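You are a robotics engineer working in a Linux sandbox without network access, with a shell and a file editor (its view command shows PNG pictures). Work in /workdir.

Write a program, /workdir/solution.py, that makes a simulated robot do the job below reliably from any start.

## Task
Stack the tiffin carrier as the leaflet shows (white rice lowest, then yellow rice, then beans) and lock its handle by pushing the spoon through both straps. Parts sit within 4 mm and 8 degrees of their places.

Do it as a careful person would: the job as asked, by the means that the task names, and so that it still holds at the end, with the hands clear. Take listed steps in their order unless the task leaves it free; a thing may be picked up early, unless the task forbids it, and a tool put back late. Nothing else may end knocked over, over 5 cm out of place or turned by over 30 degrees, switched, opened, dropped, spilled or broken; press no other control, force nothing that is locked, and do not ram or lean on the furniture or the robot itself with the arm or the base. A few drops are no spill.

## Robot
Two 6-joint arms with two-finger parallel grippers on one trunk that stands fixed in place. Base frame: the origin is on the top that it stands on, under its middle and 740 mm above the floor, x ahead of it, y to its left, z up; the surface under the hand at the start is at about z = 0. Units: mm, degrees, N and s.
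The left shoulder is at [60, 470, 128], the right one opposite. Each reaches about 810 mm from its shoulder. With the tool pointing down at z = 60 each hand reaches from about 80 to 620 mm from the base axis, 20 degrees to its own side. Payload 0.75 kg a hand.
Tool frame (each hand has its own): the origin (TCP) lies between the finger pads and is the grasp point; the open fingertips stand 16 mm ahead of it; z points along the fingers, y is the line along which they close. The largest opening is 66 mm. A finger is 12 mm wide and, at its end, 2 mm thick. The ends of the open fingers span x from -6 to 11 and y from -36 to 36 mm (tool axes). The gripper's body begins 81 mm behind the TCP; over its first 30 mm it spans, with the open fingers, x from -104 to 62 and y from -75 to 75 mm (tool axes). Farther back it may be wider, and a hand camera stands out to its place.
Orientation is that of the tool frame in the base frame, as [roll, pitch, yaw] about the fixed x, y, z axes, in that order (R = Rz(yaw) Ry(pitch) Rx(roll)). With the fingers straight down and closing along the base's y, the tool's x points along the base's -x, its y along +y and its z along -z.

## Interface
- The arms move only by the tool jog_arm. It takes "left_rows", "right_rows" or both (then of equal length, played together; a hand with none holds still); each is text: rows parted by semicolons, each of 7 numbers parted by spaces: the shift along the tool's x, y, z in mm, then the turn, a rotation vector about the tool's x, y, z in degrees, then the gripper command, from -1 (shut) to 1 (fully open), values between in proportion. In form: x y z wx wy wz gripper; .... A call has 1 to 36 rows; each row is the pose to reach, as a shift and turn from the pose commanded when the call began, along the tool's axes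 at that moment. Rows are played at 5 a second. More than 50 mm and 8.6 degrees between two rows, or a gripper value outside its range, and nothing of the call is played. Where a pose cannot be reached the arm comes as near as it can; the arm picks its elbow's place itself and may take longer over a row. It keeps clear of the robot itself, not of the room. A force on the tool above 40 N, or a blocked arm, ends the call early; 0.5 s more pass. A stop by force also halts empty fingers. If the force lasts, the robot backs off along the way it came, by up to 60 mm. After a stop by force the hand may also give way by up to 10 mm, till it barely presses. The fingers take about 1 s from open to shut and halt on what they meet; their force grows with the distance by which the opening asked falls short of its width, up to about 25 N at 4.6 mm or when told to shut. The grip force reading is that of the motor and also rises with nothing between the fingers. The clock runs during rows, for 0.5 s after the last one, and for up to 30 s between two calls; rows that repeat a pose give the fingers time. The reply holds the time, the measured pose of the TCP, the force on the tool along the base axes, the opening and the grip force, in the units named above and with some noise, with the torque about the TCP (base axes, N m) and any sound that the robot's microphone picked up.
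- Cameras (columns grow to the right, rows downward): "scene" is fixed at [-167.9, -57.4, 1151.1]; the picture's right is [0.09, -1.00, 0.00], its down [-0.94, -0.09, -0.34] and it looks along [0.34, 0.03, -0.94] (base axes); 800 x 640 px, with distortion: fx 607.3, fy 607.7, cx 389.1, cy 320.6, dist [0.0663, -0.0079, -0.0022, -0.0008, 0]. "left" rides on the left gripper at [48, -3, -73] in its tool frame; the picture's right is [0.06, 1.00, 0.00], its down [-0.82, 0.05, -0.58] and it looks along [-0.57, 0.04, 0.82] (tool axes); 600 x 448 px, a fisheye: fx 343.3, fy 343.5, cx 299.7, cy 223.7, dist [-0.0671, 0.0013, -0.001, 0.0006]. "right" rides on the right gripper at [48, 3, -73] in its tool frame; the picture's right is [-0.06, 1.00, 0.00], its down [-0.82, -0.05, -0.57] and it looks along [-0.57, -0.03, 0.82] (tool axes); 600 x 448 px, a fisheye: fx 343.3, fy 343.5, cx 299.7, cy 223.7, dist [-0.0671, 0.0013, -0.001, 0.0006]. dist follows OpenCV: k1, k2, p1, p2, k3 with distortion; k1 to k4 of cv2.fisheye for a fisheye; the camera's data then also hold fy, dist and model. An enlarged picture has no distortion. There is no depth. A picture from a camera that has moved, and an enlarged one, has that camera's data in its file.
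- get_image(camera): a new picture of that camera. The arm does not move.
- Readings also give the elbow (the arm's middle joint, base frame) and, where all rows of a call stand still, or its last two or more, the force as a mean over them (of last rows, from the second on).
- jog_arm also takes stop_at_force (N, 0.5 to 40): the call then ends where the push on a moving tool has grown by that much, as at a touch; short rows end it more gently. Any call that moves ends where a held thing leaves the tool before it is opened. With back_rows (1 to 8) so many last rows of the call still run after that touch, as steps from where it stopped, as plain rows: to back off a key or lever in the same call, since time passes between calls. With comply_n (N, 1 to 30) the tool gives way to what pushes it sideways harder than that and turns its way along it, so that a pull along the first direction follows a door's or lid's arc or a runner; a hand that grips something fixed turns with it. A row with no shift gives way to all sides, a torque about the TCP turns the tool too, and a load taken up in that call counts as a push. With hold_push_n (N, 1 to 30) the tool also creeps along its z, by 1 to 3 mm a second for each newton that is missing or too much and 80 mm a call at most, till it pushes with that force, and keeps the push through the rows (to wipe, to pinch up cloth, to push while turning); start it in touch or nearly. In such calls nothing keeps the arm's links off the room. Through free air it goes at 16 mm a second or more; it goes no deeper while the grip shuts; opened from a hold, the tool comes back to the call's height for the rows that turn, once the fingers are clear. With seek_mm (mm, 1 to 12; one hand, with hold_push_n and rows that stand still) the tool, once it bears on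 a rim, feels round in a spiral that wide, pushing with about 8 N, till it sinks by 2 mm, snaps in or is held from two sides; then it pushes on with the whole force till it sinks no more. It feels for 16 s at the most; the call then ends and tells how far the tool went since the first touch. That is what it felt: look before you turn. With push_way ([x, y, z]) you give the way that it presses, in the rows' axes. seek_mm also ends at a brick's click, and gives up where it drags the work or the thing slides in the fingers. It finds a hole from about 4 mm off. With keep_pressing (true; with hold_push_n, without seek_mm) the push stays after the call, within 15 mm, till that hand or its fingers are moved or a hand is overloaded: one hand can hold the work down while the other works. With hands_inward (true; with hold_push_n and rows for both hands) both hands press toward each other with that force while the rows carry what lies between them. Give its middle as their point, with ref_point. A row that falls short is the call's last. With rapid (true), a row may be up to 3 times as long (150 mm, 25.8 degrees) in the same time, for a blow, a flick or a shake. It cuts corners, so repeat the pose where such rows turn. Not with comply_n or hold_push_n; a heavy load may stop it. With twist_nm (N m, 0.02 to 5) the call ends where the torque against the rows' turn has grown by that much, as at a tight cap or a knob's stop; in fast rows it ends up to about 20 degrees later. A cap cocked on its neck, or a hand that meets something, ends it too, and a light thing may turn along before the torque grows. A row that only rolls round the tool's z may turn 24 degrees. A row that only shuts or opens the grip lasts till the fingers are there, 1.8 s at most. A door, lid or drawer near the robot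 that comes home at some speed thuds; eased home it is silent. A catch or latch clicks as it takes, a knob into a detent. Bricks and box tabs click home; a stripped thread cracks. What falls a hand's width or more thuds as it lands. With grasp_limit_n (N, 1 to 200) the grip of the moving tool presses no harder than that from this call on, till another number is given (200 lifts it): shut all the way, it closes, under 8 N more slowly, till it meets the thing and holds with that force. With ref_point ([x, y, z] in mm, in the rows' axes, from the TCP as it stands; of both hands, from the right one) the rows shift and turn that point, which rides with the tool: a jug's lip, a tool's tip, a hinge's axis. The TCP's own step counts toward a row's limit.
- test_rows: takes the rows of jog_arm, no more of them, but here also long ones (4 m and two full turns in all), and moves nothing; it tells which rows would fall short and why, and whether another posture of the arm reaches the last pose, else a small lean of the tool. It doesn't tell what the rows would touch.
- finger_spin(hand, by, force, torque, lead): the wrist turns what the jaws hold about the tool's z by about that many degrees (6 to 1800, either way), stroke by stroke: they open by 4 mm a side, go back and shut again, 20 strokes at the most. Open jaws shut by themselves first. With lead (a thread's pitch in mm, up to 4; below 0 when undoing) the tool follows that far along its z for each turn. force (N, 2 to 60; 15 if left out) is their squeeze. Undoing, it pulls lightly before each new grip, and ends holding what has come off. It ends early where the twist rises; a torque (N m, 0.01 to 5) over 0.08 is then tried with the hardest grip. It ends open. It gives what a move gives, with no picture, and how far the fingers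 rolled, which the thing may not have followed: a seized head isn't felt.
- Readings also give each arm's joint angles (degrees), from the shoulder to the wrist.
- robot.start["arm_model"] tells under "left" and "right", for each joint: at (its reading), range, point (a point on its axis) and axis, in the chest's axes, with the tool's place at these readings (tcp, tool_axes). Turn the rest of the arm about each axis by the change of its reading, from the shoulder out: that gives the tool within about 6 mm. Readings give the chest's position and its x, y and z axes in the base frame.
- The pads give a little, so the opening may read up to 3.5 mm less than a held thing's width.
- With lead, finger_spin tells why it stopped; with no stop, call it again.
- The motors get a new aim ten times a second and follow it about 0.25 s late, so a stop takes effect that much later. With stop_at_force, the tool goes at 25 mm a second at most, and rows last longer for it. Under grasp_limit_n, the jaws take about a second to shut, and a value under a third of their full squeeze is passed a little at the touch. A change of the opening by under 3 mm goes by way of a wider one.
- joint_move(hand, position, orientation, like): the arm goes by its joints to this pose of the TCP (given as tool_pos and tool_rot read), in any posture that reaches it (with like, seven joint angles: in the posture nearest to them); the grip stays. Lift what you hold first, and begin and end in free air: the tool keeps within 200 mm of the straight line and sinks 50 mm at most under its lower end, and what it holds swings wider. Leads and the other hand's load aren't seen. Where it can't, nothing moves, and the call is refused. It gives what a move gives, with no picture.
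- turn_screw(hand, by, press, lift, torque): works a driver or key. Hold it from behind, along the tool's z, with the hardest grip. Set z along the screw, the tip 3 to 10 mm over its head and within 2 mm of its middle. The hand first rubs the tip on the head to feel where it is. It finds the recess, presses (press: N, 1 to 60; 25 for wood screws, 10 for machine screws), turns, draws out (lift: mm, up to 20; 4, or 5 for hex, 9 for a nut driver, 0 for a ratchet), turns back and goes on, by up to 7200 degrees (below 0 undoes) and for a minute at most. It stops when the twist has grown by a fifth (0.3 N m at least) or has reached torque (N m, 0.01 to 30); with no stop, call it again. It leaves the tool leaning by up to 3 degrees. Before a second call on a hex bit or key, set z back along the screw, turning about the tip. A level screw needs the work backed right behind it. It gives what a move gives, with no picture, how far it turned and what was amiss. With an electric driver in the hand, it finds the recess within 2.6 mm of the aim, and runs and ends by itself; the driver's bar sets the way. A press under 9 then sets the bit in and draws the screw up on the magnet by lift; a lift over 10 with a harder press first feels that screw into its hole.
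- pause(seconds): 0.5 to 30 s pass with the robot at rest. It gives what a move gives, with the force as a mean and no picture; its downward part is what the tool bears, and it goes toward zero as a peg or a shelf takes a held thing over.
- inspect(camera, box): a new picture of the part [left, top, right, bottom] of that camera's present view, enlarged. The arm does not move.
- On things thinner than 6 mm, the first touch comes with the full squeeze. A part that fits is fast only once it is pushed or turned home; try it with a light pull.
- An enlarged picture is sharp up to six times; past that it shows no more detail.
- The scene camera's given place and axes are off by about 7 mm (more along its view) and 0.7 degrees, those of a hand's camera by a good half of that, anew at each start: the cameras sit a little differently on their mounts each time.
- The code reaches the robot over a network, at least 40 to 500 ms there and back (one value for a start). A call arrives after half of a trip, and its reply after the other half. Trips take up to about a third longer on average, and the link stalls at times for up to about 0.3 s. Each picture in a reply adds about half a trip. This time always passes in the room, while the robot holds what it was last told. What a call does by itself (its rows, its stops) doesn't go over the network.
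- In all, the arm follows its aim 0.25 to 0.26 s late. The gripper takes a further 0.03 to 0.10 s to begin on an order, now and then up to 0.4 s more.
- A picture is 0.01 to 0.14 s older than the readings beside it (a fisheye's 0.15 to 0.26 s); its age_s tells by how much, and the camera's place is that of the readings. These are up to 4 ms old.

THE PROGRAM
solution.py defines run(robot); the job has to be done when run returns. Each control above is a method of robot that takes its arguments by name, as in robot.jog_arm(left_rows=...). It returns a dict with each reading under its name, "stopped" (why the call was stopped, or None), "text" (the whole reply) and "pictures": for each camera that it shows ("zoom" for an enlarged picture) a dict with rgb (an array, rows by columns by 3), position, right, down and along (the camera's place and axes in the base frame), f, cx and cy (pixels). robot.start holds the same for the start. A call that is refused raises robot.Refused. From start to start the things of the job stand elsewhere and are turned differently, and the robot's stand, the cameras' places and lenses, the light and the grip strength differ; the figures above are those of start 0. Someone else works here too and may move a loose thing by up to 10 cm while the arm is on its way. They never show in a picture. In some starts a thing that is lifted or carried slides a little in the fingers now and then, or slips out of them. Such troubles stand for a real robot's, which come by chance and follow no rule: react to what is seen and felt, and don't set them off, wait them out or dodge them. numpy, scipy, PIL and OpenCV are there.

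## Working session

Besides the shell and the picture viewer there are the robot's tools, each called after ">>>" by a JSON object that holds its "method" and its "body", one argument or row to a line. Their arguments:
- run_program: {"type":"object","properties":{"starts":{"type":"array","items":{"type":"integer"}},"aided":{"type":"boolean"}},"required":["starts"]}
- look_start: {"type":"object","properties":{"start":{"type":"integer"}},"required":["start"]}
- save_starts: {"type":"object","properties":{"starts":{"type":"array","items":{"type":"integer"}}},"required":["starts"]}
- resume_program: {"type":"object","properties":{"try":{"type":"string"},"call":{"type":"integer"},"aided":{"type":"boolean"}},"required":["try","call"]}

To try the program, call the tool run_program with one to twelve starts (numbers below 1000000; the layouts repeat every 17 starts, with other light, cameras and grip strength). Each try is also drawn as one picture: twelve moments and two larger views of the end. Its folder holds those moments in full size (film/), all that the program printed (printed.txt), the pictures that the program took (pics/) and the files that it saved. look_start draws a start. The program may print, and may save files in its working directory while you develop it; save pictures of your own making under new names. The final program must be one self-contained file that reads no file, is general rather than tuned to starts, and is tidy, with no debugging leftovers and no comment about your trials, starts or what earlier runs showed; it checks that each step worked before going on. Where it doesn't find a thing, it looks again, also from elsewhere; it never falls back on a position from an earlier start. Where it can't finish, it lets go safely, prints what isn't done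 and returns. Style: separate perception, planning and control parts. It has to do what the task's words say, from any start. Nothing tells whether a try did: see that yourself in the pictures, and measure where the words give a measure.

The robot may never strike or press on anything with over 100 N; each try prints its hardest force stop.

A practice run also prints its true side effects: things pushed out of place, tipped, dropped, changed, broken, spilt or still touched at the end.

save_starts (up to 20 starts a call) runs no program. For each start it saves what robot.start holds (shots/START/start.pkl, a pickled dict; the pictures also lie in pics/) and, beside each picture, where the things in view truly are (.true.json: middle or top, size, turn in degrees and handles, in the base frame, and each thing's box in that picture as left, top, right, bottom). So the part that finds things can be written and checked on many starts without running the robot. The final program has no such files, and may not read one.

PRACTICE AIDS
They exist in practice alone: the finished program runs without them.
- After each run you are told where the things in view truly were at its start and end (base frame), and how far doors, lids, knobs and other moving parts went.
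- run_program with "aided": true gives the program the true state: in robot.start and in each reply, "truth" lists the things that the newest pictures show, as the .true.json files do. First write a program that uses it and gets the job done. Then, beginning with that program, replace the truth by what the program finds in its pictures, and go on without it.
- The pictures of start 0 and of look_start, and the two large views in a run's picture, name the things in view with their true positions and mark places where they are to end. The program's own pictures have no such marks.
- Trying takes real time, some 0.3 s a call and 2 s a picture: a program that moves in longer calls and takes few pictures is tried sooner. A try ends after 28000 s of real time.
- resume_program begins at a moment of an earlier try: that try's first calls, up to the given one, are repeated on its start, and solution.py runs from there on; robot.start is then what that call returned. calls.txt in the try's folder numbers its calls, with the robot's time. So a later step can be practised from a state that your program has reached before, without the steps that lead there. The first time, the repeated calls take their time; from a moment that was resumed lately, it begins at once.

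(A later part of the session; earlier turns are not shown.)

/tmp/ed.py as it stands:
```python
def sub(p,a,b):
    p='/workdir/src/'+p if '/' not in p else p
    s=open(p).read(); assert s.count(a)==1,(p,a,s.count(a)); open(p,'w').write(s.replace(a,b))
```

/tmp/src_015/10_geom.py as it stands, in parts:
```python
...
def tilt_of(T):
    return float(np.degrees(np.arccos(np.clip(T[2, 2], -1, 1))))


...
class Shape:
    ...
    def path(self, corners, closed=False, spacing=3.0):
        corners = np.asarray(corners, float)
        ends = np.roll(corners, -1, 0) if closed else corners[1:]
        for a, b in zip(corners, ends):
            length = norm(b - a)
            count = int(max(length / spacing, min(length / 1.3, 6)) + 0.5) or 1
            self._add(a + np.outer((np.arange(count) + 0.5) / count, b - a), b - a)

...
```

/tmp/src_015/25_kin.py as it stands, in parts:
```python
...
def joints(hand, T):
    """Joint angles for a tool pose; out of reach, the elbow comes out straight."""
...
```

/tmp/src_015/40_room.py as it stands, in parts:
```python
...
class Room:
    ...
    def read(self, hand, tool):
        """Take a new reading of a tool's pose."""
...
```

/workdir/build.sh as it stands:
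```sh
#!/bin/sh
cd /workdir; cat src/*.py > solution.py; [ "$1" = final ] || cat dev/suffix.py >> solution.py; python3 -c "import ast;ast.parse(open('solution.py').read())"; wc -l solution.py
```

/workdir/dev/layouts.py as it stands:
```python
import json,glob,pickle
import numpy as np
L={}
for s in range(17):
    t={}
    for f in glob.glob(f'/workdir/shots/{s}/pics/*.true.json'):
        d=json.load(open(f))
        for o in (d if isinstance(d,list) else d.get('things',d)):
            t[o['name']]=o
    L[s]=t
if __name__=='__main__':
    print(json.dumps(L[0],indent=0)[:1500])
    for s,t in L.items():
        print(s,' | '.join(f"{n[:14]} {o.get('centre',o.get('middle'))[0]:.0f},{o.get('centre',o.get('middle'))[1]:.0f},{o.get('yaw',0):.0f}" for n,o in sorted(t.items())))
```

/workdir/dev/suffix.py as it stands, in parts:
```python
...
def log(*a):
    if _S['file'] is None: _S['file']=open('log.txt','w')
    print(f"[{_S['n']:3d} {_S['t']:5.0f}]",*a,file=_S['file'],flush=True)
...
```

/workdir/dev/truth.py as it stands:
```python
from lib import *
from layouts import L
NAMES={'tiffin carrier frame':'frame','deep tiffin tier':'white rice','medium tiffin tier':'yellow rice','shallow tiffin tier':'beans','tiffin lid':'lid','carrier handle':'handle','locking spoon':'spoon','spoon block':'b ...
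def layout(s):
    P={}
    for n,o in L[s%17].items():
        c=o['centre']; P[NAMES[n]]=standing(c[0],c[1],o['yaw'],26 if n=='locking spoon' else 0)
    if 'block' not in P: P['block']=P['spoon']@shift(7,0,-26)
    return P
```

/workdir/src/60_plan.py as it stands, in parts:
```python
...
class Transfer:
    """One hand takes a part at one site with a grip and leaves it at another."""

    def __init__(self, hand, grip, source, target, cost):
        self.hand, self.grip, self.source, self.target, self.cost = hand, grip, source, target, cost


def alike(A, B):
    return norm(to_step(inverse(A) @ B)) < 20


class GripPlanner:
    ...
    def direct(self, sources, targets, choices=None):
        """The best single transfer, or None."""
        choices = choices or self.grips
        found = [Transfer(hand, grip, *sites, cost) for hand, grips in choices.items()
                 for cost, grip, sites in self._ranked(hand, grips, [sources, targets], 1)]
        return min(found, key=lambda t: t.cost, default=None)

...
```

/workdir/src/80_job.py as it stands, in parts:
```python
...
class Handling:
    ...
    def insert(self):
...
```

```bash
cd /workdir && python3 - <<'E'
import sys; sys.path.insert(0,'/tmp')
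from ed import sub
P='60_plan.py'
sub(P,'''    """One hand takes a part at one site with a grip and leaves it at another."""

    def __init__(self, hand, grip, source, target, cost):
        self.hand, self.grip, self.source, self.target, self.cost = hand, grip, source, target, cost
''','''    """One hand takes a part at one site with a grip and leaves it at another.

    A wide turn of the wrist on the way is awkward when the fingers lean.
    """

    def __init__(self, hand, grip, source, target, cost):
        self.hand, self.grip, self.source, self.target = hand, grip, source, target
        swing = (joints(hand, source.pose @ grip) - joints(hand, target.pose @ grip))[5]
        self.cost = cost + (swing / 200 * (180 - tilt_of(grip)) / 30) ** 2
''')
sub(P,"[sources, targets], 1)]","[sources, targets], 4)]")
E
cd dev;  (python3 t_plan.py 1 3 6 16 > /tmp/p1.txt 2>&1 & python3 t_plan.py 13 14 5 > /tmp/p2.txt 2>&1; wait; cat /tmp/p1.txt /tmp/p2.txt | sed 's/tilt/t/g' | cut -c1-420); cd ..; ./build.sh
```

```text
1 37s whi:l c1.4 t0 m24/6 r2(1s) | yel:l c0.9 t0 m37/9 r2(0s) | bea:l c0.2 t8 m29/22 r2(1s) | lid:r c8.0 t40 m27/13 RELAY r c2.7 t0 m42/39[270. -50.] then l c2.7 t8 m23/13 r2(0s) | han:l c0.6 t11 m30/14 r2(1s) | spo:- RELAY r c0.3 t8 m19/37[320. -50.] then l c0.3 t16 m22/41 r2(1s)
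3 32s whi:r c5.1 t32 m22/22 RELAY r c3.0 t0 m48/36[220. -50.] then l c4.3 t32 m34/24 r2(1s) | yel:l c3.6 t24 m40/11 r2(0s) | bea:l c2.1 t24 m32/17 r2(1s) | lid:r c4.4 t24 m30/16 r2(0s) | han:l c3.0 t33 m13/20 r2(0s) | spo:r c0.8 t8 m14/41 r2(1s)
6 54s whi:- RELAY r c0.5 t0 m46/30[120. 100.] then l c0.5 t0 m45/15 r2(1s) | yel:l c0.3 t0 m37/16 r2(1s) | bea:l c0.1 t0 m31/19 r2(0s) | lid:- RELAY r c2.0 t0 m34/25[320.   0.] then l c2.0 t0 m23/18 r2(0s) | han:l c1.2 t22 m19/19 r2(1s) | spo:- RELAY r c0.5 t0 m16/34[320. -50.] then l c0.3 t16 m33/46 r2(1s)
16 25s whi:r c5.7 t40 m44/10 RELAY r c3.3 t0 m46/32[ 120. -200.] then l c5.4 t40 m20/27 r2(1s) | yel:l c3.8 t24 m43/12 r2(0s) | bea:l c2.2 t16 m38/5 r2(1s) | lid:r c4.1 t24 m25/23 r2(1s) | han:l c1.8 t29 m28/16 r2(1s) | spo:r c0.3 t16 m27/53 r1(0s)
13 49s whi:l c7.6 t40 m18/2 RELAY r c4.0 t0 m50/36[370. -50.] then l c5.8 t40 m26/7 r2(1s) | yel:l c11.4 t40 m1/6 RELAY l c3.9 t0 m34/36[520. 350.] then l c5.8 t40 m27/10 r2(0s) | bea:l c4.4 t40 m12/18 r2(1s) | lid:r c14.2 t40 m22/-4 RELAY r c5.2 t0 m40/28[370. -50.] then l c6.5 t40 m22/18 r2(1s) | han:l c4.0 t33 m8/9 r2(1s) | spo:- RELAY r c0.5 t0 m18/35[ 370. -100.] then l c0.3 t16 m26/42 r4(4s)
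14 32s whi:l c0.6 t0 m22/21 r2(1s) | yel:l c0.2 t0 m26/22 r2(0s) | bea:l c0.0 t0 m31/24 r2(1s) | lid:r c4.8 t24 m28/20 r2(1s) | han:l c0.1 t0 m31/17 r2(3s) | spo:- RELAY r c4.4 t0 m17/49[ 220. -100.] then l c4.7 t16 m16/20 r3(5s)
5 11s whi:r c4.8 t32 m21/31 r2(1s) | yel:l c0.2 t0 m46/18 r2(1s) | bea:l c0.0 t0 m35/20 r2(1s) | lid:r c4.3 t24 m28/24 r2(0s) | han:l c0.1 t8 m41/28 r2(1s) | spo:r c0.4 t16 m17/36 r1(0s)
2113 solution.py
```

>>> {"method": "run_program", "body": {
  "starts": [1,2,3,4,6,7,8,9,11,12,13,14],
  "aided": true
}}

```text
start 1: the program ran to its end; ended at 624 s after 374 calls; force stops 0; side effects: none; picture: runs/016_start1/film.png
truly, at the start (base frame, mm): tiffin carrier frame middle [419.0, 81.0, 92.0], turned 178.0 degrees; deep tiffin tier middle [245.0, 15.0, 29.0], turned -180.0 degrees; medium tiffin tier middle [380.0, 474.0, 25.0], turned 61.0 degrees; shallow tiffin tier middle [115.0, 199.0, 21.0], turned -57.0 degrees; tiffin lid middle [322.0, -211.0, 12.0], turned -52.0 degrees; carrier handle middle [516.0, 306.0, 29.0], turned -31.0 degrees; locking spoon middle [159.0, -272.0, 23.0], turned -70.0 degrees; spoon block middle [161.0, -278.0, 12.0], turned -70.0 degrees; leaflet middle [625.0, -238.0, 133.0], turned -97.0 degrees
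truly, at the end (base frame, mm): tiffin carrier frame middle [419.0, 81.0, 92.0], turned 178.0 degrees; deep tiffin tier middle [419.0, 81.0, 32.0], turned -3.0 degrees; medium tiffin tier middle [419.0, 81.0, 82.0], turned -2.0 degrees; shallow tiffin tier middle [419.0, 82.0, 124.0], turned -2.0 degrees; tiffin lid middle [420.0, 81.0, 153.0], turned -73.0 degrees; carrier handle middle [419.0, 82.0, 194.0], turned -2.0 degrees; locking spoon middle [407.0, 81.0, 167.0], turned 178.0 degrees; spoon block middle [161.0, -279.0, 12.0], turned -70.0 degrees
Trouble with the lid: the right arm was stopped: stopped in row 10 (right hand): the held thing left the tool; the commanded pose is now the measured one
The carrier is stacked and locked.
calls 374 sim 624s real 1384s

start 2: the program ran to its end; ended at 599 s after 356 calls; force stops 0; side effects: none; picture: runs/016_start2/film.png
truly, at the start (base frame, mm): tiffin carrier frame middle [393.0, 138.0, 92.0], turned 102.0 degrees; deep tiffin tier middle [159.0, -52.0, 29.0], turned 80.0 degrees; medium tiffin tier middle [266.0, 472.0, 25.0], turned -158.0 degrees; shallow tiffin tier middle [203.0, 165.0, 21.0], turned 22.0 degrees; tiffin lid middle [307.0, -100.0, 12.0], turned 0.0 degrees; carrier handle middle [242.0, 312.0, 29.0], turned 141.0 degrees; locking spoon middle [64.0, -258.0, 23.0], turned -93.0 degrees; leaflet middle [528.0, -236.0, 133.0], turned -95.0 degrees; spoon block middle [63.0, -265.0, 12.0], turned -93.0 degrees
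truly, at the end (base frame, mm): tiffin carrier frame middle [394.0, 137.0, 92.0], turned 102.0 degrees; deep tiffin tier middle [394.0, 137.0, 32.0], turned -78.0 degrees; medium tiffin tier middle [395.0, 137.0, 82.0], turned 102.0 degrees; shallow tiffin tier middle [395.0, 137.0, 124.0], turned 102.0 degrees; tiffin lid middle [394.0, 138.0, 153.0], turned 102.0 degrees; carrier handle middle [393.0, 139.0, 194.0], turned 102.0 degrees; locking spoon middle [390.0, 150.0, 167.0], turned 102.0 degrees; leaflet middle [528.0, -236.0, 133.0], turned -95.0 degrees; spoon block middle [63.0, -265.0, 12.0], turned -93.0 degrees
The carrier is stacked and locked.
calls 356 sim 599s real 1340s

start 3: the program ran to its end; ended at 656 s after 346 calls; force stops 0; side effects: none; picture: runs/016_start3/film.png
truly, at the start (base frame, mm): tiffin carrier frame middle [406.0, -13.0, 92.0], turned 15.0 degrees; deep tiffin tier middle [227.0, -84.0, 29.0], turned 153.0 degrees; medium tiffin tier middle [484.0, 261.0, 25.0], turned 31.0 degrees; shallow tiffin tier middle [240.0, 141.0, 21.0], turned 124.0 degrees; tiffin lid middle [401.0, -355.0, 12.0], turned -90.0 degrees; carrier handle middle [595.0, 72.0, 29.0], turned -25.0 degrees; locking spoon middle [256.0, -310.0, 23.0], turned -120.0 degrees; leaflet middle [604.0, -248.0, 133.0], turned -93.0 degrees; spoon block middle [252.0, -316.0, 12.0], turned -120.0 degrees
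truly, at the end (base frame, mm): tiffin carrier frame middle [407.0, -14.0, 92.0], turned 16.0 degrees; deep tiffin tier middle [408.0, -15.0, 32.0], turned 16.0 degrees; medium tiffin tier middle [407.0, -14.0, 82.0], turned 15.0 degrees; shallow tiffin tier middle [408.0, -14.0, 124.0], turned -164.0 degrees; tiffin lid middle [407.0, -14.0, 153.0], turned -116.0 degrees; carrier handle middle [406.0, -15.0, 194.0], turned 16.0 degrees; locking spoon middle [394.0, -17.0, 167.0], turned -164.0 degrees; spoon block middle [252.0, -315.0, 12.0], turned -121.0 degrees; leaflet middle [604.0, -248.0, 133.0], turned -93.0 degrees
The carrier is stacked and locked.
calls 346 sim 656s real 1414s

start 4: the program ran to its end; ended at 700 s after 373 calls; force stops 0; side effects: none; picture: runs/016_start4/film.png
truly, at the start (base frame, mm): tiffin carrier frame middle [359.0, 40.0, 92.0], turned 166.0 degrees; deep tiffin tier middle [200.0, -96.0, 29.0], turned -98.0 degrees; medium tiffin tier middle [468.0, 377.0, 25.0], turned 64.0 degrees; shallow tiffin tier middle [279.0, 286.0, 21.0], turned 131.0 degrees; tiffin lid middle [374.0, -184.0, 12.0], turned -178.0 degrees; carrier handle middle [484.0, 159.0, 29.0], turned 95.0 degrees; locking spoon middle [264.0, -348.0, 23.0], turned -77.0 degrees; spoon block middle [265.0, -355.0, 12.0], turned -77.0 degrees; leaflet middle [658.0, -228.0, 133.0], turned -91.0 degrees
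truly, at the end (base frame, mm): tiffin carrier frame middle [360.0, 39.0, 92.0], turned 166.0 degrees; deep tiffin tier middle [360.0, 39.0, 32.0], turned 166.0 degrees; medium tiffin tier middle [360.0, 39.0, 82.0], turned -15.0 degrees; shallow tiffin tier middle [361.0, 38.0, 124.0], turned 165.0 degrees; tiffin lid middle [360.0, 39.0, 153.0], turned -101.0 degrees; carrier handle middle [360.0, 38.0, 194.0], turned 166.0 degrees; locking spoon middle [348.0, 42.0, 167.0], turned 166.0 degrees; spoon block middle [265.0, -354.0, 12.0], turned -77.0 degrees
Trouble with the white rice: the white rice is not where it was
The carrier is stacked and locked.
calls 373 sim 700s real 1466s

start 6: the program ran to its end; ended at 799 s after 392 calls; force stops 0; side effects: none; picture: runs/016_start6/film.png
truly, at the start (base frame, mm): tiffin carrier frame middle [407.0, 138.0, 92.0], turned 169.0 degrees; deep tiffin tier middle [207.0, -183.0, 29.0], turned -92.0 degrees; medium tiffin tier middle [275.0, 377.0, 25.0], turned -149.0 degrees; shallow tiffin tier middle [231.0, -21.0, 21.0], turned -53.0 degrees; tiffin lid middle [434.0, -372.0, 12.0], turned 156.0 degrees; carrier handle middle [269.0, 169.0, 29.0], turned 94.0 degrees; locking spoon middle [231.0, -397.0, 23.0], turned -114.0 degrees; spoon block middle [228.0, -403.0, 12.0], turned -114.0 degrees; leaflet middle [657.0, -263.0, 133.0], turned -90.0 degrees
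truly, at the end (base frame, mm): tiffin carrier frame middle [407.0, 138.0, 92.0], turned 169.0 degrees; deep tiffin tier middle [408.0, 139.0, 32.0], turned 169.0 degrees; medium tiffin tier middle [408.0, 138.0, 82.0], turned 168.0 degrees; shallow tiffin tier middle [408.0, 139.0, 124.0], turned -11.0 degrees; tiffin lid middle [407.0, 138.0, 153.0], turned -125.0 degrees; carrier handle middle [408.0, 137.0, 194.0], turned 168.0 degrees; locking spoon middle [394.0, 141.0, 167.0], turned 169.0 degrees; spoon block middle [228.0, -404.0, 12.0], turned -114.0 degrees
Trouble with the yellow rice: the yellow rice is not where it was
The carrier is stacked and locked.
calls 392 sim 799s real 1556s

start 7: the program ran to its end; ended at 641 s after 377 calls; force stops 0; side effects: none; picture: runs/016_start7/film.png
truly, at the start (base frame, mm): tiffin carrier frame middle [377.0, 42.0, 92.0], turned -91.0 degrees; deep tiffin tier middle [222.0, -17.0, 29.0], turned -172.0 degrees; medium tiffin tier middle [271.0, 416.0, 25.0], turned 64.0 degrees; shallow tiffin tier middle [152.0, 202.0, 21.0], turned -117.0 degrees; tiffin lid middle [391.0, -123.0, 12.0], turned -59.0 degrees; carrier handle middle [472.0, 198.0, 29.0], turned 109.0 degrees; locking spoon middle [228.0, -349.0, 23.0], turned -69.0 degrees; spoon block middle [231.0, -356.0, 12.0], turned -69.0 degrees; leaflet middle [604.0, -165.0, 133.0], turned -92.0 degrees
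truly, at the end (base frame, mm): tiffin carrier frame middle [377.0, 42.0, 92.0], turned -91.0 degrees; deep tiffin tier middle [378.0, 41.0, 32.0], turned -91.0 degrees; medium tiffin tier middle [378.0, 41.0, 82.0], turned 89.0 degrees; shallow tiffin tier middle [378.0, 40.0, 124.0], turned -91.0 degrees; tiffin lid middle [378.0, 41.0, 153.0], turned 75.0 degrees; carrier handle middle [378.0, 40.0, 194.0], turned 89.0 degrees; locking spoon middle [378.0, 29.0, 167.0], turned -91.0 degrees; spoon block middle [231.0, -356.0, 12.0], turned -69.0 degrees
Trouble with the yellow rice: the yellow rice is not held as it should be
Trouble with the yellow rice: the yellow rice is not where it was
The carrier is stacked and locked.
calls 377 sim 641s real 1424s

start 8: the program ran to its end; ended at 330 s after 185 calls; force stops 0; side effects: none; picture: runs/016_start8/film.png
truly, at the start (base frame, mm): tiffin carrier frame middle [276.0, 141.0, 92.0], turned -77.0 degrees; deep tiffin tier middle [387.0, -53.0, 29.0], turned -152.0 degrees; medium tiffin tier middle [360.0, 470.0, 25.0], turned 172.0 degrees; shallow tiffin tier middle [469.0, 120.0, 21.0], turned 29.0 degrees; tiffin lid middle [312.0, -250.0, 12.0], turned -137.0 degrees; carrier handle middle [253.0, 303.0, 29.0], turned 15.0 degrees; locking spoon middle [142.0, -152.0, 23.0], turned -98.0 degrees; spoon block middle [141.0, -159.0, 12.0], turned -98.0 degrees; leaflet middle [612.0, -202.0, 133.0], turned -90.0 degrees
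truly, at the end (base frame, mm): tiffin carrier frame middle [277.0, 140.0, 92.0], turned -77.0 degrees; deep tiffin tier middle [278.0, 139.0, 32.0], turned 103.0 degrees; medium tiffin tier middle [278.0, 140.0, 82.0], turned 104.0 degrees; shallow tiffin tier middle [278.0, 141.0, 124.0], turned -77.0 degrees; tiffin lid middle [312.0, -250.0, 12.0], turned -137.0 degrees; carrier handle middle [253.0, 303.0, 29.0], turned 15.0 degrees; locking spoon middle [142.0, -152.0, 23.0], turned -98.0 degrees
Trouble with the beans: the beans is not where it was
Trouble with the lid: no grip takes the lid to the carrier
Trouble with the lid: no grip takes the lid to the carrier
Trouble with the lid: no grip takes the lid to the carrier
Trouble with the lid: no grip takes the lid to the carrier
Trouble with the lid: no grip takes the lid to the carrier
Trouble with the lid: no grip takes the lid to the carrier
Trouble with the lid: no grip takes the lid to the carrier
Trouble with the lid: no grip takes the lid to the carrier
Trouble with the lid: no grip takes the lid to the carrier
Trouble with the lid: no grip takes the lid to the carrier
Giving up: the lid could not be brought into the carrier
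Not in the carrier: lid, handle, spoon
calls 185 sim 330s real 780s

start 9: the program ran to its end; ended at 789 s after 407 calls; force stops 0; side effects: none; picture: runs/016_start9/film.png
truly, at the start (base frame, mm): tiffin carrier frame middle [425.0, -102.0, 92.0], turned 160.0 degrees; deep tiffin tier middle [168.0, -12.0, 29.0], turned 167.0 degrees; medium tiffin tier middle [272.0, 491.0, 25.0], turned 175.0 degrees; shallow tiffin tier middle [328.0, 330.0, 21.0], turned -101.0 degrees; tiffin lid middle [415.0, -344.0, 12.0], turned 19.0 degrees; carrier handle middle [261.0, 111.0, 29.0], turned 19.0 degrees; locking spoon middle [295.0, -271.0, 23.0], turned -97.0 degrees; spoon block middle [294.0, -278.0, 12.0], turned -97.0 degrees; leaflet middle [651.0, -204.0, 133.0], turned -90.0 degrees
truly, at the end (base frame, mm): tiffin carrier frame middle [425.0, -102.0, 92.0], turned 160.0 degrees; deep tiffin tier middle [425.0, -101.0, 32.0], turned 161.0 degrees; medium tiffin tier middle [424.0, -102.0, 82.0], turned 161.0 degrees; shallow tiffin tier middle [425.0, -101.0, 124.0], turned -20.0 degrees; tiffin lid middle [426.0, -101.0, 153.0], turned 103.0 degrees; carrier handle middle [426.0, -102.0, 194.0], turned -20.0 degrees; locking spoon middle [413.0, -99.0, 167.0], turned 160.0 degrees; spoon block middle [294.0, -277.0, 12.0], turned -97.0 degrees
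Trouble with the white rice: the right arm was stopped: stopped in row 18 (right hand): the held thing left the tool; the commanded pose is now the measured one
The carrier is stacked and locked.
calls 407 sim 789s real 1581s

start 11: the program ran to its end; ended at 724 s after 371 calls; force stops 0; side effects: none; picture: runs/016_start11/film.png
truly, at the start (base frame, mm): tiffin carrier frame middle [335.0, 186.0, 92.0], turned 13.0 degrees; deep tiffin tier middle [292.0, 29.0, 29.0], turned -171.0 degrees; medium tiffin tier middle [406.0, 522.0, 25.0], turned -177.0 degrees; shallow tiffin tier middle [230.0, 338.0, 21.0], turned -91.0 degrees; tiffin lid middle [355.0, -178.0, 12.0], turned -58.0 degrees; carrier handle middle [464.0, 347.0, 29.0], turned -83.0 degrees; locking spoon middle [132.0, -142.0, 23.0], turned -117.0 degrees; leaflet middle [620.0, -247.0, 133.0], turned -100.0 degrees
truly, at the end (base frame, mm): tiffin carrier frame middle [337.0, 181.0, 92.0], turned 7.0 degrees; deep tiffin tier middle [337.0, 180.0, 32.0], turned 7.0 degrees; medium tiffin tier middle [337.0, 181.0, 82.0], turned 7.0 degrees; shallow tiffin tier middle [337.0, 181.0, 124.0], turned 7.0 degrees; tiffin lid middle [338.0, 182.0, 153.0], turned 115.0 degrees; carrier handle middle [339.0, 180.0, 194.0], turned 7.0 degrees; locking spoon middle [325.0, 180.0, 167.0], turned -173.0 degrees
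The carrier is stacked and locked.
calls 371 sim 724s real 1489s

start 12: the program ran to its end; ended at 483 s after 314 calls; force stops 0; side effects: none; picture: runs/016_start12/film.png
truly, at the start (base frame, mm): tiffin carrier frame middle [180.0, -15.0, 92.0], turned -11.0 degrees; deep tiffin tier middle [497.0, 144.0, 29.0], turned 101.0 degrees; medium tiffin tier middle [502.0, 346.0, 25.0], turned 90.0 degrees; shallow tiffin tier middle [310.0, 241.0, 21.0], turned -155.0 degrees; tiffin lid middle [421.0, -85.0, 12.0], turned 173.0 degrees; carrier handle middle [348.0, 103.0, 29.0], turned 6.0 degrees; locking spoon middle [284.0, -215.0, 23.0], turned -113.0 degrees; spoon block middle [281.0, -222.0, 12.0], turned -113.0 degrees; leaflet middle [647.0, -182.0, 133.0], turned -94.0 degrees
truly, at the end (base frame, mm): tiffin carrier frame middle [181.0, -16.0, 92.0], turned -12.0 degrees; deep tiffin tier middle [180.0, -16.0, 32.0], turned -11.0 degrees; medium tiffin tier middle [181.0, -16.0, 82.0], turned -11.0 degrees; shallow tiffin tier middle [181.0, -17.0, 124.0], turned 168.0 degrees; tiffin lid middle [181.0, -16.0, 153.0], turned 115.0 degrees; carrier handle middle [181.0, -15.0, 194.0], turned -11.0 degrees; locking spoon middle [193.0, -18.0, 167.0], turned -12.0 degrees; spoon block middle [281.0, -222.0, 12.0], turned -113.0 degrees
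The carrier is stacked and locked.
calls 314 sim 483s real 1160s

start 13: the program ran to its end; ended at 807 s after 445 calls; force stops 0; side effects: none; picture: runs/016_start13/film.png
truly, at the start (base frame, mm): tiffin carrier frame middle [499.0, 26.0, 92.0], turned -84.0 degrees; deep tiffin tier middle [170.0, -124.0, 29.0], turned -43.0 degrees; medium tiffin tier middle [236.0, 342.0, 25.0], turned 85.0 degrees; shallow tiffin tier middle [282.0, 112.0, 21.0], turned 86.0 degrees; tiffin lid middle [381.0, -358.0, 12.0], turned -48.0 degrees; carrier handle middle [405.0, 291.0, 29.0], turned 126.0 degrees; locking spoon middle [239.0, -398.0, 23.0], turned -109.0 degrees; leaflet middle [584.0, -310.0, 133.0], turned -88.0 degrees; spoon block middle [237.0, -405.0, 12.0], turned -109.0 degrees
truly, at the end (base frame, mm): tiffin carrier frame middle [499.0, 26.0, 92.0], turned -84.0 degrees; deep tiffin tier middle [498.0, 26.0, 32.0], turned 95.0 degrees; medium tiffin tier middle [499.0, 26.0, 82.0], turned -84.0 degrees; shallow tiffin tier middle [500.0, 26.0, 124.0], turned 96.0 degrees; tiffin lid middle [500.0, 26.0, 153.0], turned 43.0 degrees; carrier handle middle [499.0, 25.0, 194.0], turned 96.0 degrees; locking spoon middle [498.0, 39.0, 167.0], turned 96.0 degrees; spoon block middle [237.0, -405.0, 12.0], turned -109.0 degrees; leaflet middle [584.0, -310.0, 133.0], turned -88.0 degrees
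Trouble with the white rice: the right arm was stopped: stopped in row 11 (right hand): the held thing left the tool; the commanded pose is now the measured one
The carrier is stacked and locked.
calls 445 sim 807s real 1604s

start 14: the program ran to its end; ended at 873 s after 390 calls; force stops 0; side effects: none; picture: runs/016_start14/film.png
truly, at the start (base frame, mm): tiffin carrier frame middle [270.0, 76.0, 92.0], turned 2.0 degrees; deep tiffin tier middle [152.0, -121.0, 29.0], turned 12.0 degrees; medium tiffin tier middle [224.0, 399.0, 25.0], turned -159.0 degrees; shallow tiffin tier middle [131.0, 236.0, 21.0], turned 103.0 degrees; tiffin lid middle [315.0, -336.0, 12.0], turned -93.0 degrees; carrier handle middle [432.0, 122.0, 29.0], turned -178.0 degrees; locking spoon middle [183.0, -333.0, 23.0], turned -69.0 degrees; leaflet middle [563.0, -216.0, 133.0], turned -92.0 degrees; spoon block middle [185.0, -340.0, 12.0], turned -69.0 degrees
truly, at the end (base frame, mm): tiffin carrier frame middle [243.0, 71.0, 92.0], turned -1.0 degrees; deep tiffin tier middle [243.0, 70.0, 32.0], turned -1.0 degrees; medium tiffin tier middle [243.0, 72.0, 82.0], turned 179.0 degrees; shallow tiffin tier middle [243.0, 71.0, 124.0], turned -1.0 degrees; tiffin lid middle [244.0, 71.0, 153.0], turned -21.0 degrees; carrier handle middle [242.0, 71.0, 194.0], turned 179.0 degrees; locking spoon middle [228.0, -94.0, 1.0], turned -29.0 degrees; spoon block middle [185.0, -340.0, 12.0], turned -69.0 degrees; leaflet middle [563.0, -216.0, 133.0], turned -92.0 degrees
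Trouble with the white rice: the left arm was stopped: stopped in row 6 (left hand): the held thing left the tool; the commanded pose is now the measured one
Trouble with the yellow rice: the left arm was stopped: stopped in row 17 (left hand): the held thing left the tool; the commanded pose is now the measured one
Trouble with the spoon: the spoon and the frame are not both to be seen
Trouble with the spoon: the spoon is not held as it should be
Trouble with the spoon: the left arm does not reach
Trouble with the spoon: the left arm does not reach
Trouble with the spoon: the left arm does not reach
Trouble with the spoon: the left arm does not reach
Trouble with the spoon: the left arm does not reach
Trouble with the spoon: the left arm does not reach
Trouble with the spoon: the left arm does not reach
Giving up: the left arm does not reach
Not in the carrier: spoon
calls 390 sim 873s real 1662s
```

```bash
cd /workdir; grep -h "== plan\|TROUBLE\|in_place\|found\|identify\|leaflet" runs/016_start8/log.txt | cut -c1-330 | uniq -f3 | head -30; echo; awk '/== plan spoon/{c++} c>=1' runs/016_start14/log.txt | grep "WATCH\|== " | cut -c1-190 | head -60
```

```text
[  8    11] == identify yellow rice [365. 465.]  yellow rice: n368 0.82 0.82 0.62 0.61
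[  9    11] == identify frame [290. 140.]  frame: n516 0.71 0.71 0.71 0.44 white rice: n402 0.24 0.24 0.23 0.23
[ 10    11] == identify handle [260. 300.]  handle: n387 0.71
[ 13    23] == identify beans [480. 130.]  beans: n303 0.85 0.85 0.71 0.71
[ 17    28] == identify white rice [395. -50.]  white rice: n397 0.67 0.67 0.66 0.63
[ 18    28] == identify None [ 320. -245.]  lid: n80 0.85
[ 22    34] == identify lid [ 315. -245.]  lid: n228 0.85
[ 23    34] == identify spoon [ 145. -145.]  spoon: n216 0.73
[ 24    34] == leaflet [0.54]
[ 24    34] == found {'yellow rice': [356.6, 474.2, 0.1, -7.9], 'frame': [275.9, 143.6, -0.1, 103.2], 'handle': [251.6, 306.1, 0.0, 15.9], 'beans': [468.9, 125.4, 0.0, 29.6], 'white rice': [389.1, -48.1, -0.0, 28.9], 'lid': [315.0, -245.2, -0.0, 0.0], 'spoon': [145.0, -148.9, 26.0, -97.8], 'block': [144.5, -156.7, 0.0, -97.8], '
[ 24    34] == plan white rice left cost 2.2 tilt 0 at [-5.3 50.8 46. ] last True [275.9 143.6   2.9]
[ 79   116] == in_place white rice True
[ 80   120] == plan yellow rice left cost 0.2 tilt 0 at [ 0.  51.1 38. ] last True [274.3 142.6  56.9]
[127   189] == in_place yellow rice True
[128   192] == plan beans left cost 0.0 tilt 0 at [ 0.  51.1 30. ] last True [275.3 141.  102.9]
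[136   214] == TROUBLE the beans is not where it was
[142   232] == identify beans [425. 185.]  beans: n388 0.82 0.82 0.64 0.64
[142   232] == plan beans left cost 0.0 tilt 0 at [ 0.  51.1 30. ] last True [275.2 141.  102.9]
[180   294] == in_place beans True
[181   296] == TROUBLE no grip takes the lid to the carrier
[181   296] == TROUBLE the lid could not be brought into the carrier

[285   613] == plan spoon right cost 4.5 tilt 0 at [20.  0. -5.] last False [ 220.  -100.     4.8]
[285   613] == pick spoon
[285   613] == park  left
[290   634] == close_on spoon
[295   641] == set_down spoon
[300   653] == release spoon 75.0
[303   660] == plan spoon left cost 4.8 tilt 16 at [21.1 -0.  -4.8] last True [279.6  75.7 171.8]
[303   660] == pick spoon
[303   660] == park  right
[312   702] == close_on spoon
[317   710] == insert spoon
[317   710] == line_up spoon
[317   710] == post_watcher spoon
[320   717] == TROUBLE the left arm finds no free way
[320   717] == park  right
[324   748] == post_watcher spoon
[328   754]   WATCH spoon est c[183.3   1.2 165.7] rpy[-0.2  0.2  0. ] z168.7 tip[83.8  1.2 -2.5] true c[184.2   2.6 165. ] yaw0 tilt1 F[266.5  75.5][270.0, 77.0]t0
[328   754] == pierce spoon 57.5
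[328   754] == mount_ledge spoon
[329   759] == steer spoon
[331   759]   WATCH spoon est c[173.1   0.1 169.9] rpy[0.2 0.4 0.4] z172.9 tip[73.6 -1.   2.1] true c[174.1   0.9 169. ] yaw1 tilt1 F[266.6  75.5][270.0, 77.0]t0
[334   761]   WATCH spoon est c[172.9   0.7 174. ] rpy[0.1 0.2 0.4] z177.0 tip[73.3 -0.6  5.5] true c[173.2   2.  174. ] yaw1 tilt1 F[266.6  75.5][270.0, 77.0]t0
[335   765] == steer spoon
[337   765]   WATCH spoon est c[163.3  -0.7 172.3] rpy[ 0.   0.1 -0.3] z175.3 tip[63.8  0.3  3.5] true c[164.1   0.3 172. ] yaw0 tilt1 F[266.5  75.5][270.0, 77.0]t0
[340   768]   WATCH spoon est c[160.   -0.4 168.7] rpy[ 0.5 -0.2 -0.3] z171.7 tip[60.5  0.5 -1. ] true c[160.1   0.4 168. ] yaw0 tilt2 F[266.5  75.5][270.0, 77.0]t0
[343   771]   WATCH spoon est c[147.9   0.3 169.8] rpy[-0.4  0.2  0. ] z172.8 tip[48.4  0.3  1.2] true c[148.1   0.8 169. ] yaw0 tilt1 F[266.6  75.5][270.0, 77.0]t0
[343   771] == advance spoon -47.0
[346   775]   WATCH spoon est c[119.9   0.  169.9] rpy[ 0.1 -0.1  0.1] z172.9 tip[20.4 -0.3  0.6] true c[120.1   0.8 169. ] yaw0 tilt2 F[266.5  75.5][270.0, 77.0]t0
[349   779]   WATCH spoon est c[ 92.2  -0.1 169.7] rpy[ 0.1 -0.2  0.2] z172.7 tip[-7.3 -0.4  0.3] true c[ 92.   -0.2 169. ] yaw0 tilt2 F[266.5  75.5][270.0, 77.0]t0
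[352   783]   WATCH spoon est c[ 64.1   0.1 169.5] rpy[-0. -0.  0.] z172.5 tip[-35.4   0.1   0.5] true c[ 64.1   0.8 169. ] yaw0 tilt2 F[266.5  75.5][270.0, 77.0]t0
[355   786]   WATCH spoon est c[ 54.6   0.2 170.1] rpy[-0.1 -0.2  0.3] z173.1 tip[-44.9  -0.1   0.9] true c[ 55.1   1.1 169. ] yaw0 tilt2 F[266.5  75.5][270.0, 77.0]t0
[355   786] == pierce spoon -55.0
[355   786] == steer spoon
[357   786]   WATCH spoon est c[ 54.8   0.3 170.4] rpy[-0.1 -0.1  0.4] z173.4 tip[-44.7  -0.1   1.3] true c[ 55.1   1.1 169. ] yaw0 tilt2 F[266.4  75.5][270.0, 77.0]t0
[360   790]   WATCH spoon est c[ 54.3   2.4 170.2] rpy[ 0.2 -0.2  0.5] z173.2 tip[-45.2   1.9   1. ] true c[ 54.1   1.2 170. ] yaw0 tilt2 F[266.4  75.6][270.0, 78.0]t0
[363   793]   WATCH spoon est c[ 53.    2.4 170.1] rpy[0.4 0.1 0.4] z173.1 tip[-46.4   2.1   1.2] true c[ 53.1   1.2 171. ] yaw0 tilt2 F[266.4  75.7][269.0, 78.0]t0
[366   796]   WATCH spoon est c[ 53.5   1.7 169.8] rpy[0.1 0.7 0.1] z172.8 tip[-46.    1.6   1.4] true c[ 52.1   1.2 171. ] yaw0 tilt2 F[266.1  75. ][268.0, 77.0]t1
[369   798]   WATCH spoon est c[ 51.1   0.6 170.4] rpy[0.2 0.3 0.1] z173.4 tip[-48.4   0.5   1.7] true c[ 52.    0.2 173. ] yaw0 tilt2 F[266.7  74.8][266.0, 77.0]t2
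[372   801]   WATCH spoon est c[ 51.8   1.6 170.1] rpy[0.3 0.3 0.4] z173.1 tip[-47.7   1.2   1.4] true c[ 51.1   1.2 174. ] yaw0 tilt3 F[266.6  74.6][265.0, 76.0]t2
[375   804]   WATCH spoon est c[ 53.7   1.8 169.5] rpy[-0.1  0.4  0.6] z172.5 tip[-45.8   1.3   0.8] true c[ 51.    0.2 174. ] yaw0 tilt3 F[265.2  74.1][264.0, 76.0]t2
[375   804] == steer spoon
[377   804]   WATCH spoon est c[ 54.    1.8 169.7] rpy[-0.1  0.4  0.6] z172.7 tip[-45.4   1.2   1.1] true c[ 51.    0.2 174. ] yaw0 tilt3 F[265.   74.1][264.0, 76.0]t2
[380   808] == TROUBLE the spoon and the frame are not both to be seen
[380   808] == recover spoon
[380   808] == withdraw spoon
[381   816] == set_down spoon
[381   816] == TROUBLE the left arm finds no free way
[381   816] == park  right
[385   852] == TROUBLE the spoon is not held as it should be
[385   852] == recover spoon
[385   852] == release spoon 24.0
[387   856] == TROUBLE the left arm does not reach
[387   856] == recover spoon
[387   856] == TROUBLE the left arm does not reach
[387   856] == recover spoon
[387   856] == TROUBLE the left arm does not reach
[387   856] == recover spoon
[387   856] == TROUBLE the left arm does not reach
[387   856] == recover spoon
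[387   856] == TROUBLE the left arm does not reach
```

View /workdir/runs/016_start14/film.png

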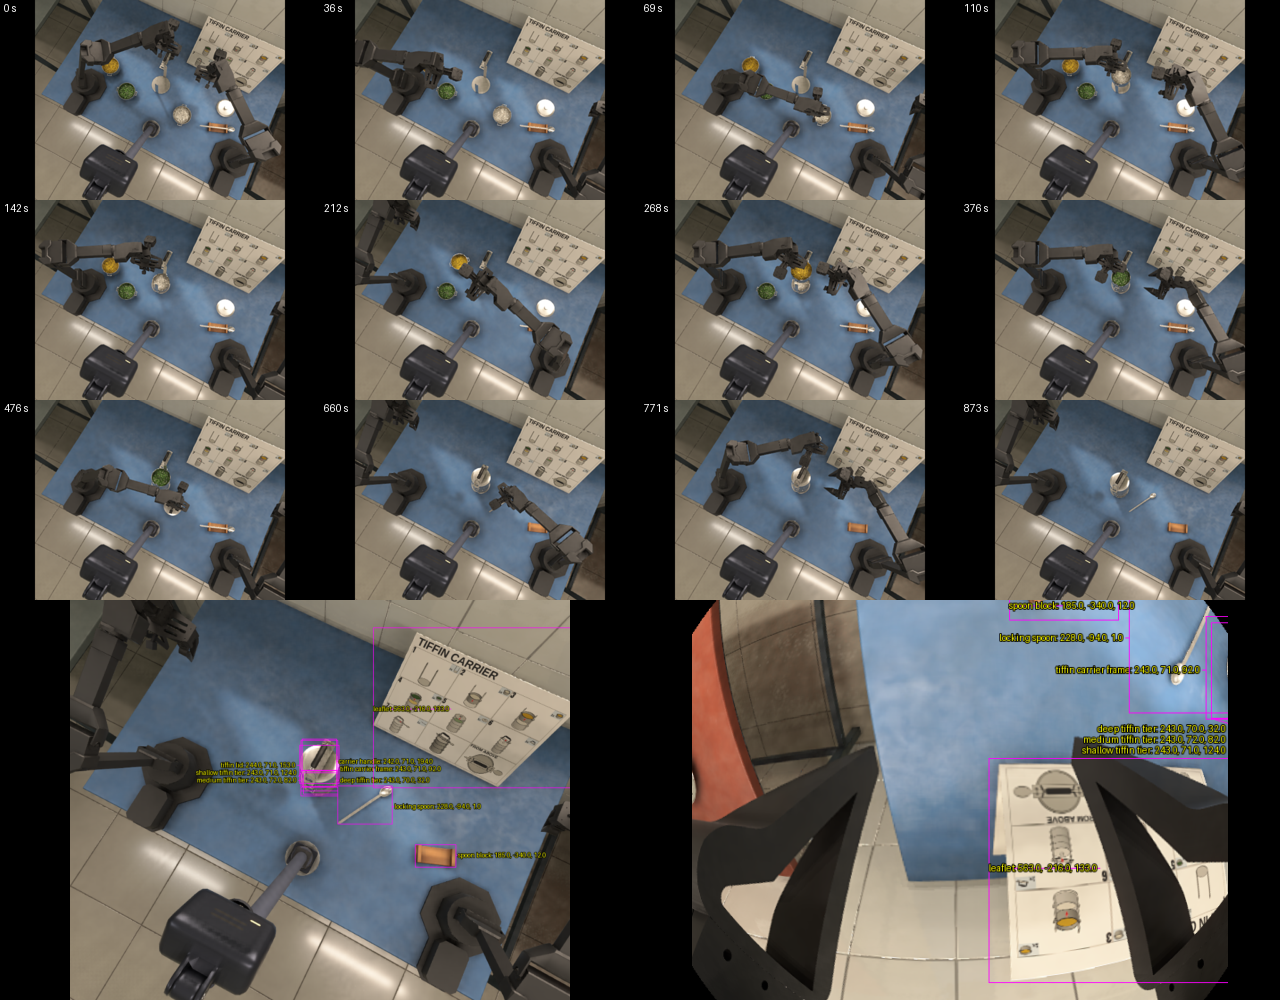

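```bash
cd /workdir && python3 - <<'E'
import re,sys,ast
sys.path.insert(0,'dev')
from layouts import L
for s in (1,2,3,4,6,7,8,9,11,12,13,14):
    t=open(f'runs/016_start{s}/log.txt').read()
    f=ast.literal_eval(re.findall(r'== found (.*)',t)[-1]); l=L[s]['leaflet']
    print(s,re.findall(r'(\d+ +\d+)\] == leaflet (.*)',t),f.get('leaflet'),l['centre'][:2],l['yaw'])
E
grep "WATCH\|== " runs/016_start11/log.txt | awk '/== insert white/{c++} c>=1' | cut -c1-175 | head -30
```

```text
1 [('26    38', '[0.51]')] [670.0, -185.0, 0.0, -130.0] [625.0, -238.0] -97.0
2 [('26    46', '[0.53]')] [530.0, -145.0, 0.0, -98.0] [528.0, -236.0] -95.0
3 [('31    59', '[0.95]')] [615.0, -260.0, 0.0, -94.0] [604.0, -248.0] -93.0
4 [('29    53', '[0.99]')] [655.0, -235.0, 0.0, -92.0] [658.0, -228.0] -91.0
6 [('30    56', '[0.9]')] [655.0, -265.0, 0.0, -88.0] [657.0, -263.0] -90.0
7 [('28    48', '[0.54, 0.78]')] [610.0, -155.0, 0.0, -92.0] [604.0, -165.0] -92.0
8 [('24    34', '[0.54]')] [460.0, -155.0, 0.0, -146.0] [612.0, -202.0] -90.0
9 [('27    54', '[0.69]')] [630.0, -225.0, 0.0, -98.0] [651.0, -204.0] -90.0
11 [('24    30', '[]')] [605.0, -210.0, 0.0, -102.0] [620.0, -247.0] -100.0
12 [('28    50', '[0.65]')] [660.0, -180.0, 0.0, -98.0] [647.0, -182.0] -94.0
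13 [('30    48', '[0.96]')] [585.0, -310.0, 0.0, -88.0] [584.0, -310.0] -88.0
14 [('29    52', '[0.76]')] [560.0, -225.0, 0.0, -88.0] [563.0, -216.0] -92.0
[ 35    52] == insert white rice
[ 35    52] == line_up white rice
[ 35    52] == post_watcher white rice
[ 43    80] == steer white rice
[ 45    80]   WATCH white rice est c[ -2.6  -2.1 231.8] rpy[ 0.6  0.4 -0.9] z202.8 true c[ -1.4  -1.7 233. ] yaw0 tilt1 F[316.9 175. ][335.0, 186.0]t0
[ 47    84]   WATCH white rice est c[  0.4   1.6 224.2] rpy[-0.   0.2  0.2] z195.2 true c[  1.2   0.7 225. ] yaw1 tilt0 F[317.  174.9][335.0, 186.0]t0
[ 48    88] == steer white rice
[ 50    88]   WATCH white rice est c[  1.4  -1.6 178.4] rpy[ 0.1 -0.3  0.5] z149.4 true c[  2.5  -2.6 178. ] yaw1 tilt0 F[317.  174.7][335.0, 186.0]t0
[ 52    90]   WATCH white rice est c[ -1.7   1.8 176.5] rpy[-0.7 -0.9 -0.1] z147.5 true c[ -1.    0.2 176. ] yaw0 tilt1 F[317.  174.6][335.0, 186.0]t0
[ 54    92]   WATCH white rice est c[  0.2  -0.5 176.5] rpy[-0.1 -0.4  0.1] z147.5 true c[  0.3  -3.1 176. ] yaw0 tilt0 F[317.1 174.6][335.0, 186.0]t0
[ 57    94]   WATCH white rice est c[  1.1   0.2 159.4] rpy[0.2 0.1 0.2] z130.4 true c[  0.7  -1.2 159. ] yaw0 tilt0 F[317.1 174.5][336.0, 186.0]t0
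[ 58    98] == steer white rice
[ 60    98]   WATCH white rice est c[ -0.8   0.2 122.6] rpy[0.4 0.3 0.2] z93.7 true c[ -0.2  -1.  122. ] yaw0 tilt0 F[317.1 174.3][336.0, 185.0]t0
[ 61   102] == steer white rice
[ 63   102]   WATCH white rice est c[-0.1  0.6 78.2] rpy[-0.1 -0.1  3.8] z49.2 true c[ 0.7 -1.2 79. ] yaw0 tilt0 F[317.3 174.3][336.0, 185.0]t0
[ 65   104]   WATCH white rice est c[ 1.4  1.2 76.4] rpy[0.2 0.8 1.1] z47.4 true c[ 2.  -0.4 76. ] yaw-1 tilt1 F[317.4 174.2][336.0, 185.0]t0
[ 67   107]   WATCH white rice est c[-0.5  0.9 78.9] rpy[0.5 0.7 0.5] z49.9 true c[ 0.  0. 79.] yaw-1 tilt1 F[317.3 174.2][336.0, 184.0]t0
[ 67   107] == seat white rice
[ 68   110] == steer white rice
[ 70   110]   WATCH white rice est c[-0.  -0.5 42.3] rpy[0.5 0.2 2.7] z13.3 true c[-0.3 -2.  42. ] yaw-1 tilt0 F[316.3 172.8][337.0, 183.0]t0
[ 73   113]   WATCH white rice est c[-0.7 -0.  32.8] rpy[0.3 0.  1.8] z3.8 true c[ 0.  0. 32.] yaw-1 tilt0 F[316.4 171.5][337.0, 181.0]t0
[ 73   113] == release white rice 24.0
[ 77   118]   WATCH white rice est c[-0.5 -0.6 32.2] rpy[-0.2 -0.1 -0.4] z3.2 true c[-0.1 -1.  32. ] yaw-1 tilt0 F[316.6 172.1][337.0, 181.0]t0
[ 77   118] == in_place white rice True
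[ 78   123] == plan yellow rice left cost 0.2 tilt 0 at [ 0.  51.1 38. ] last True [316.8 172.2  56.8]
[ 78   123] == pick yellow rice
[ 78   123] == park  right
[ 84   146] == close_on yellow rice
[ 91   154] == insert yellow rice
[ 91   154] == line_up yellow rice
```

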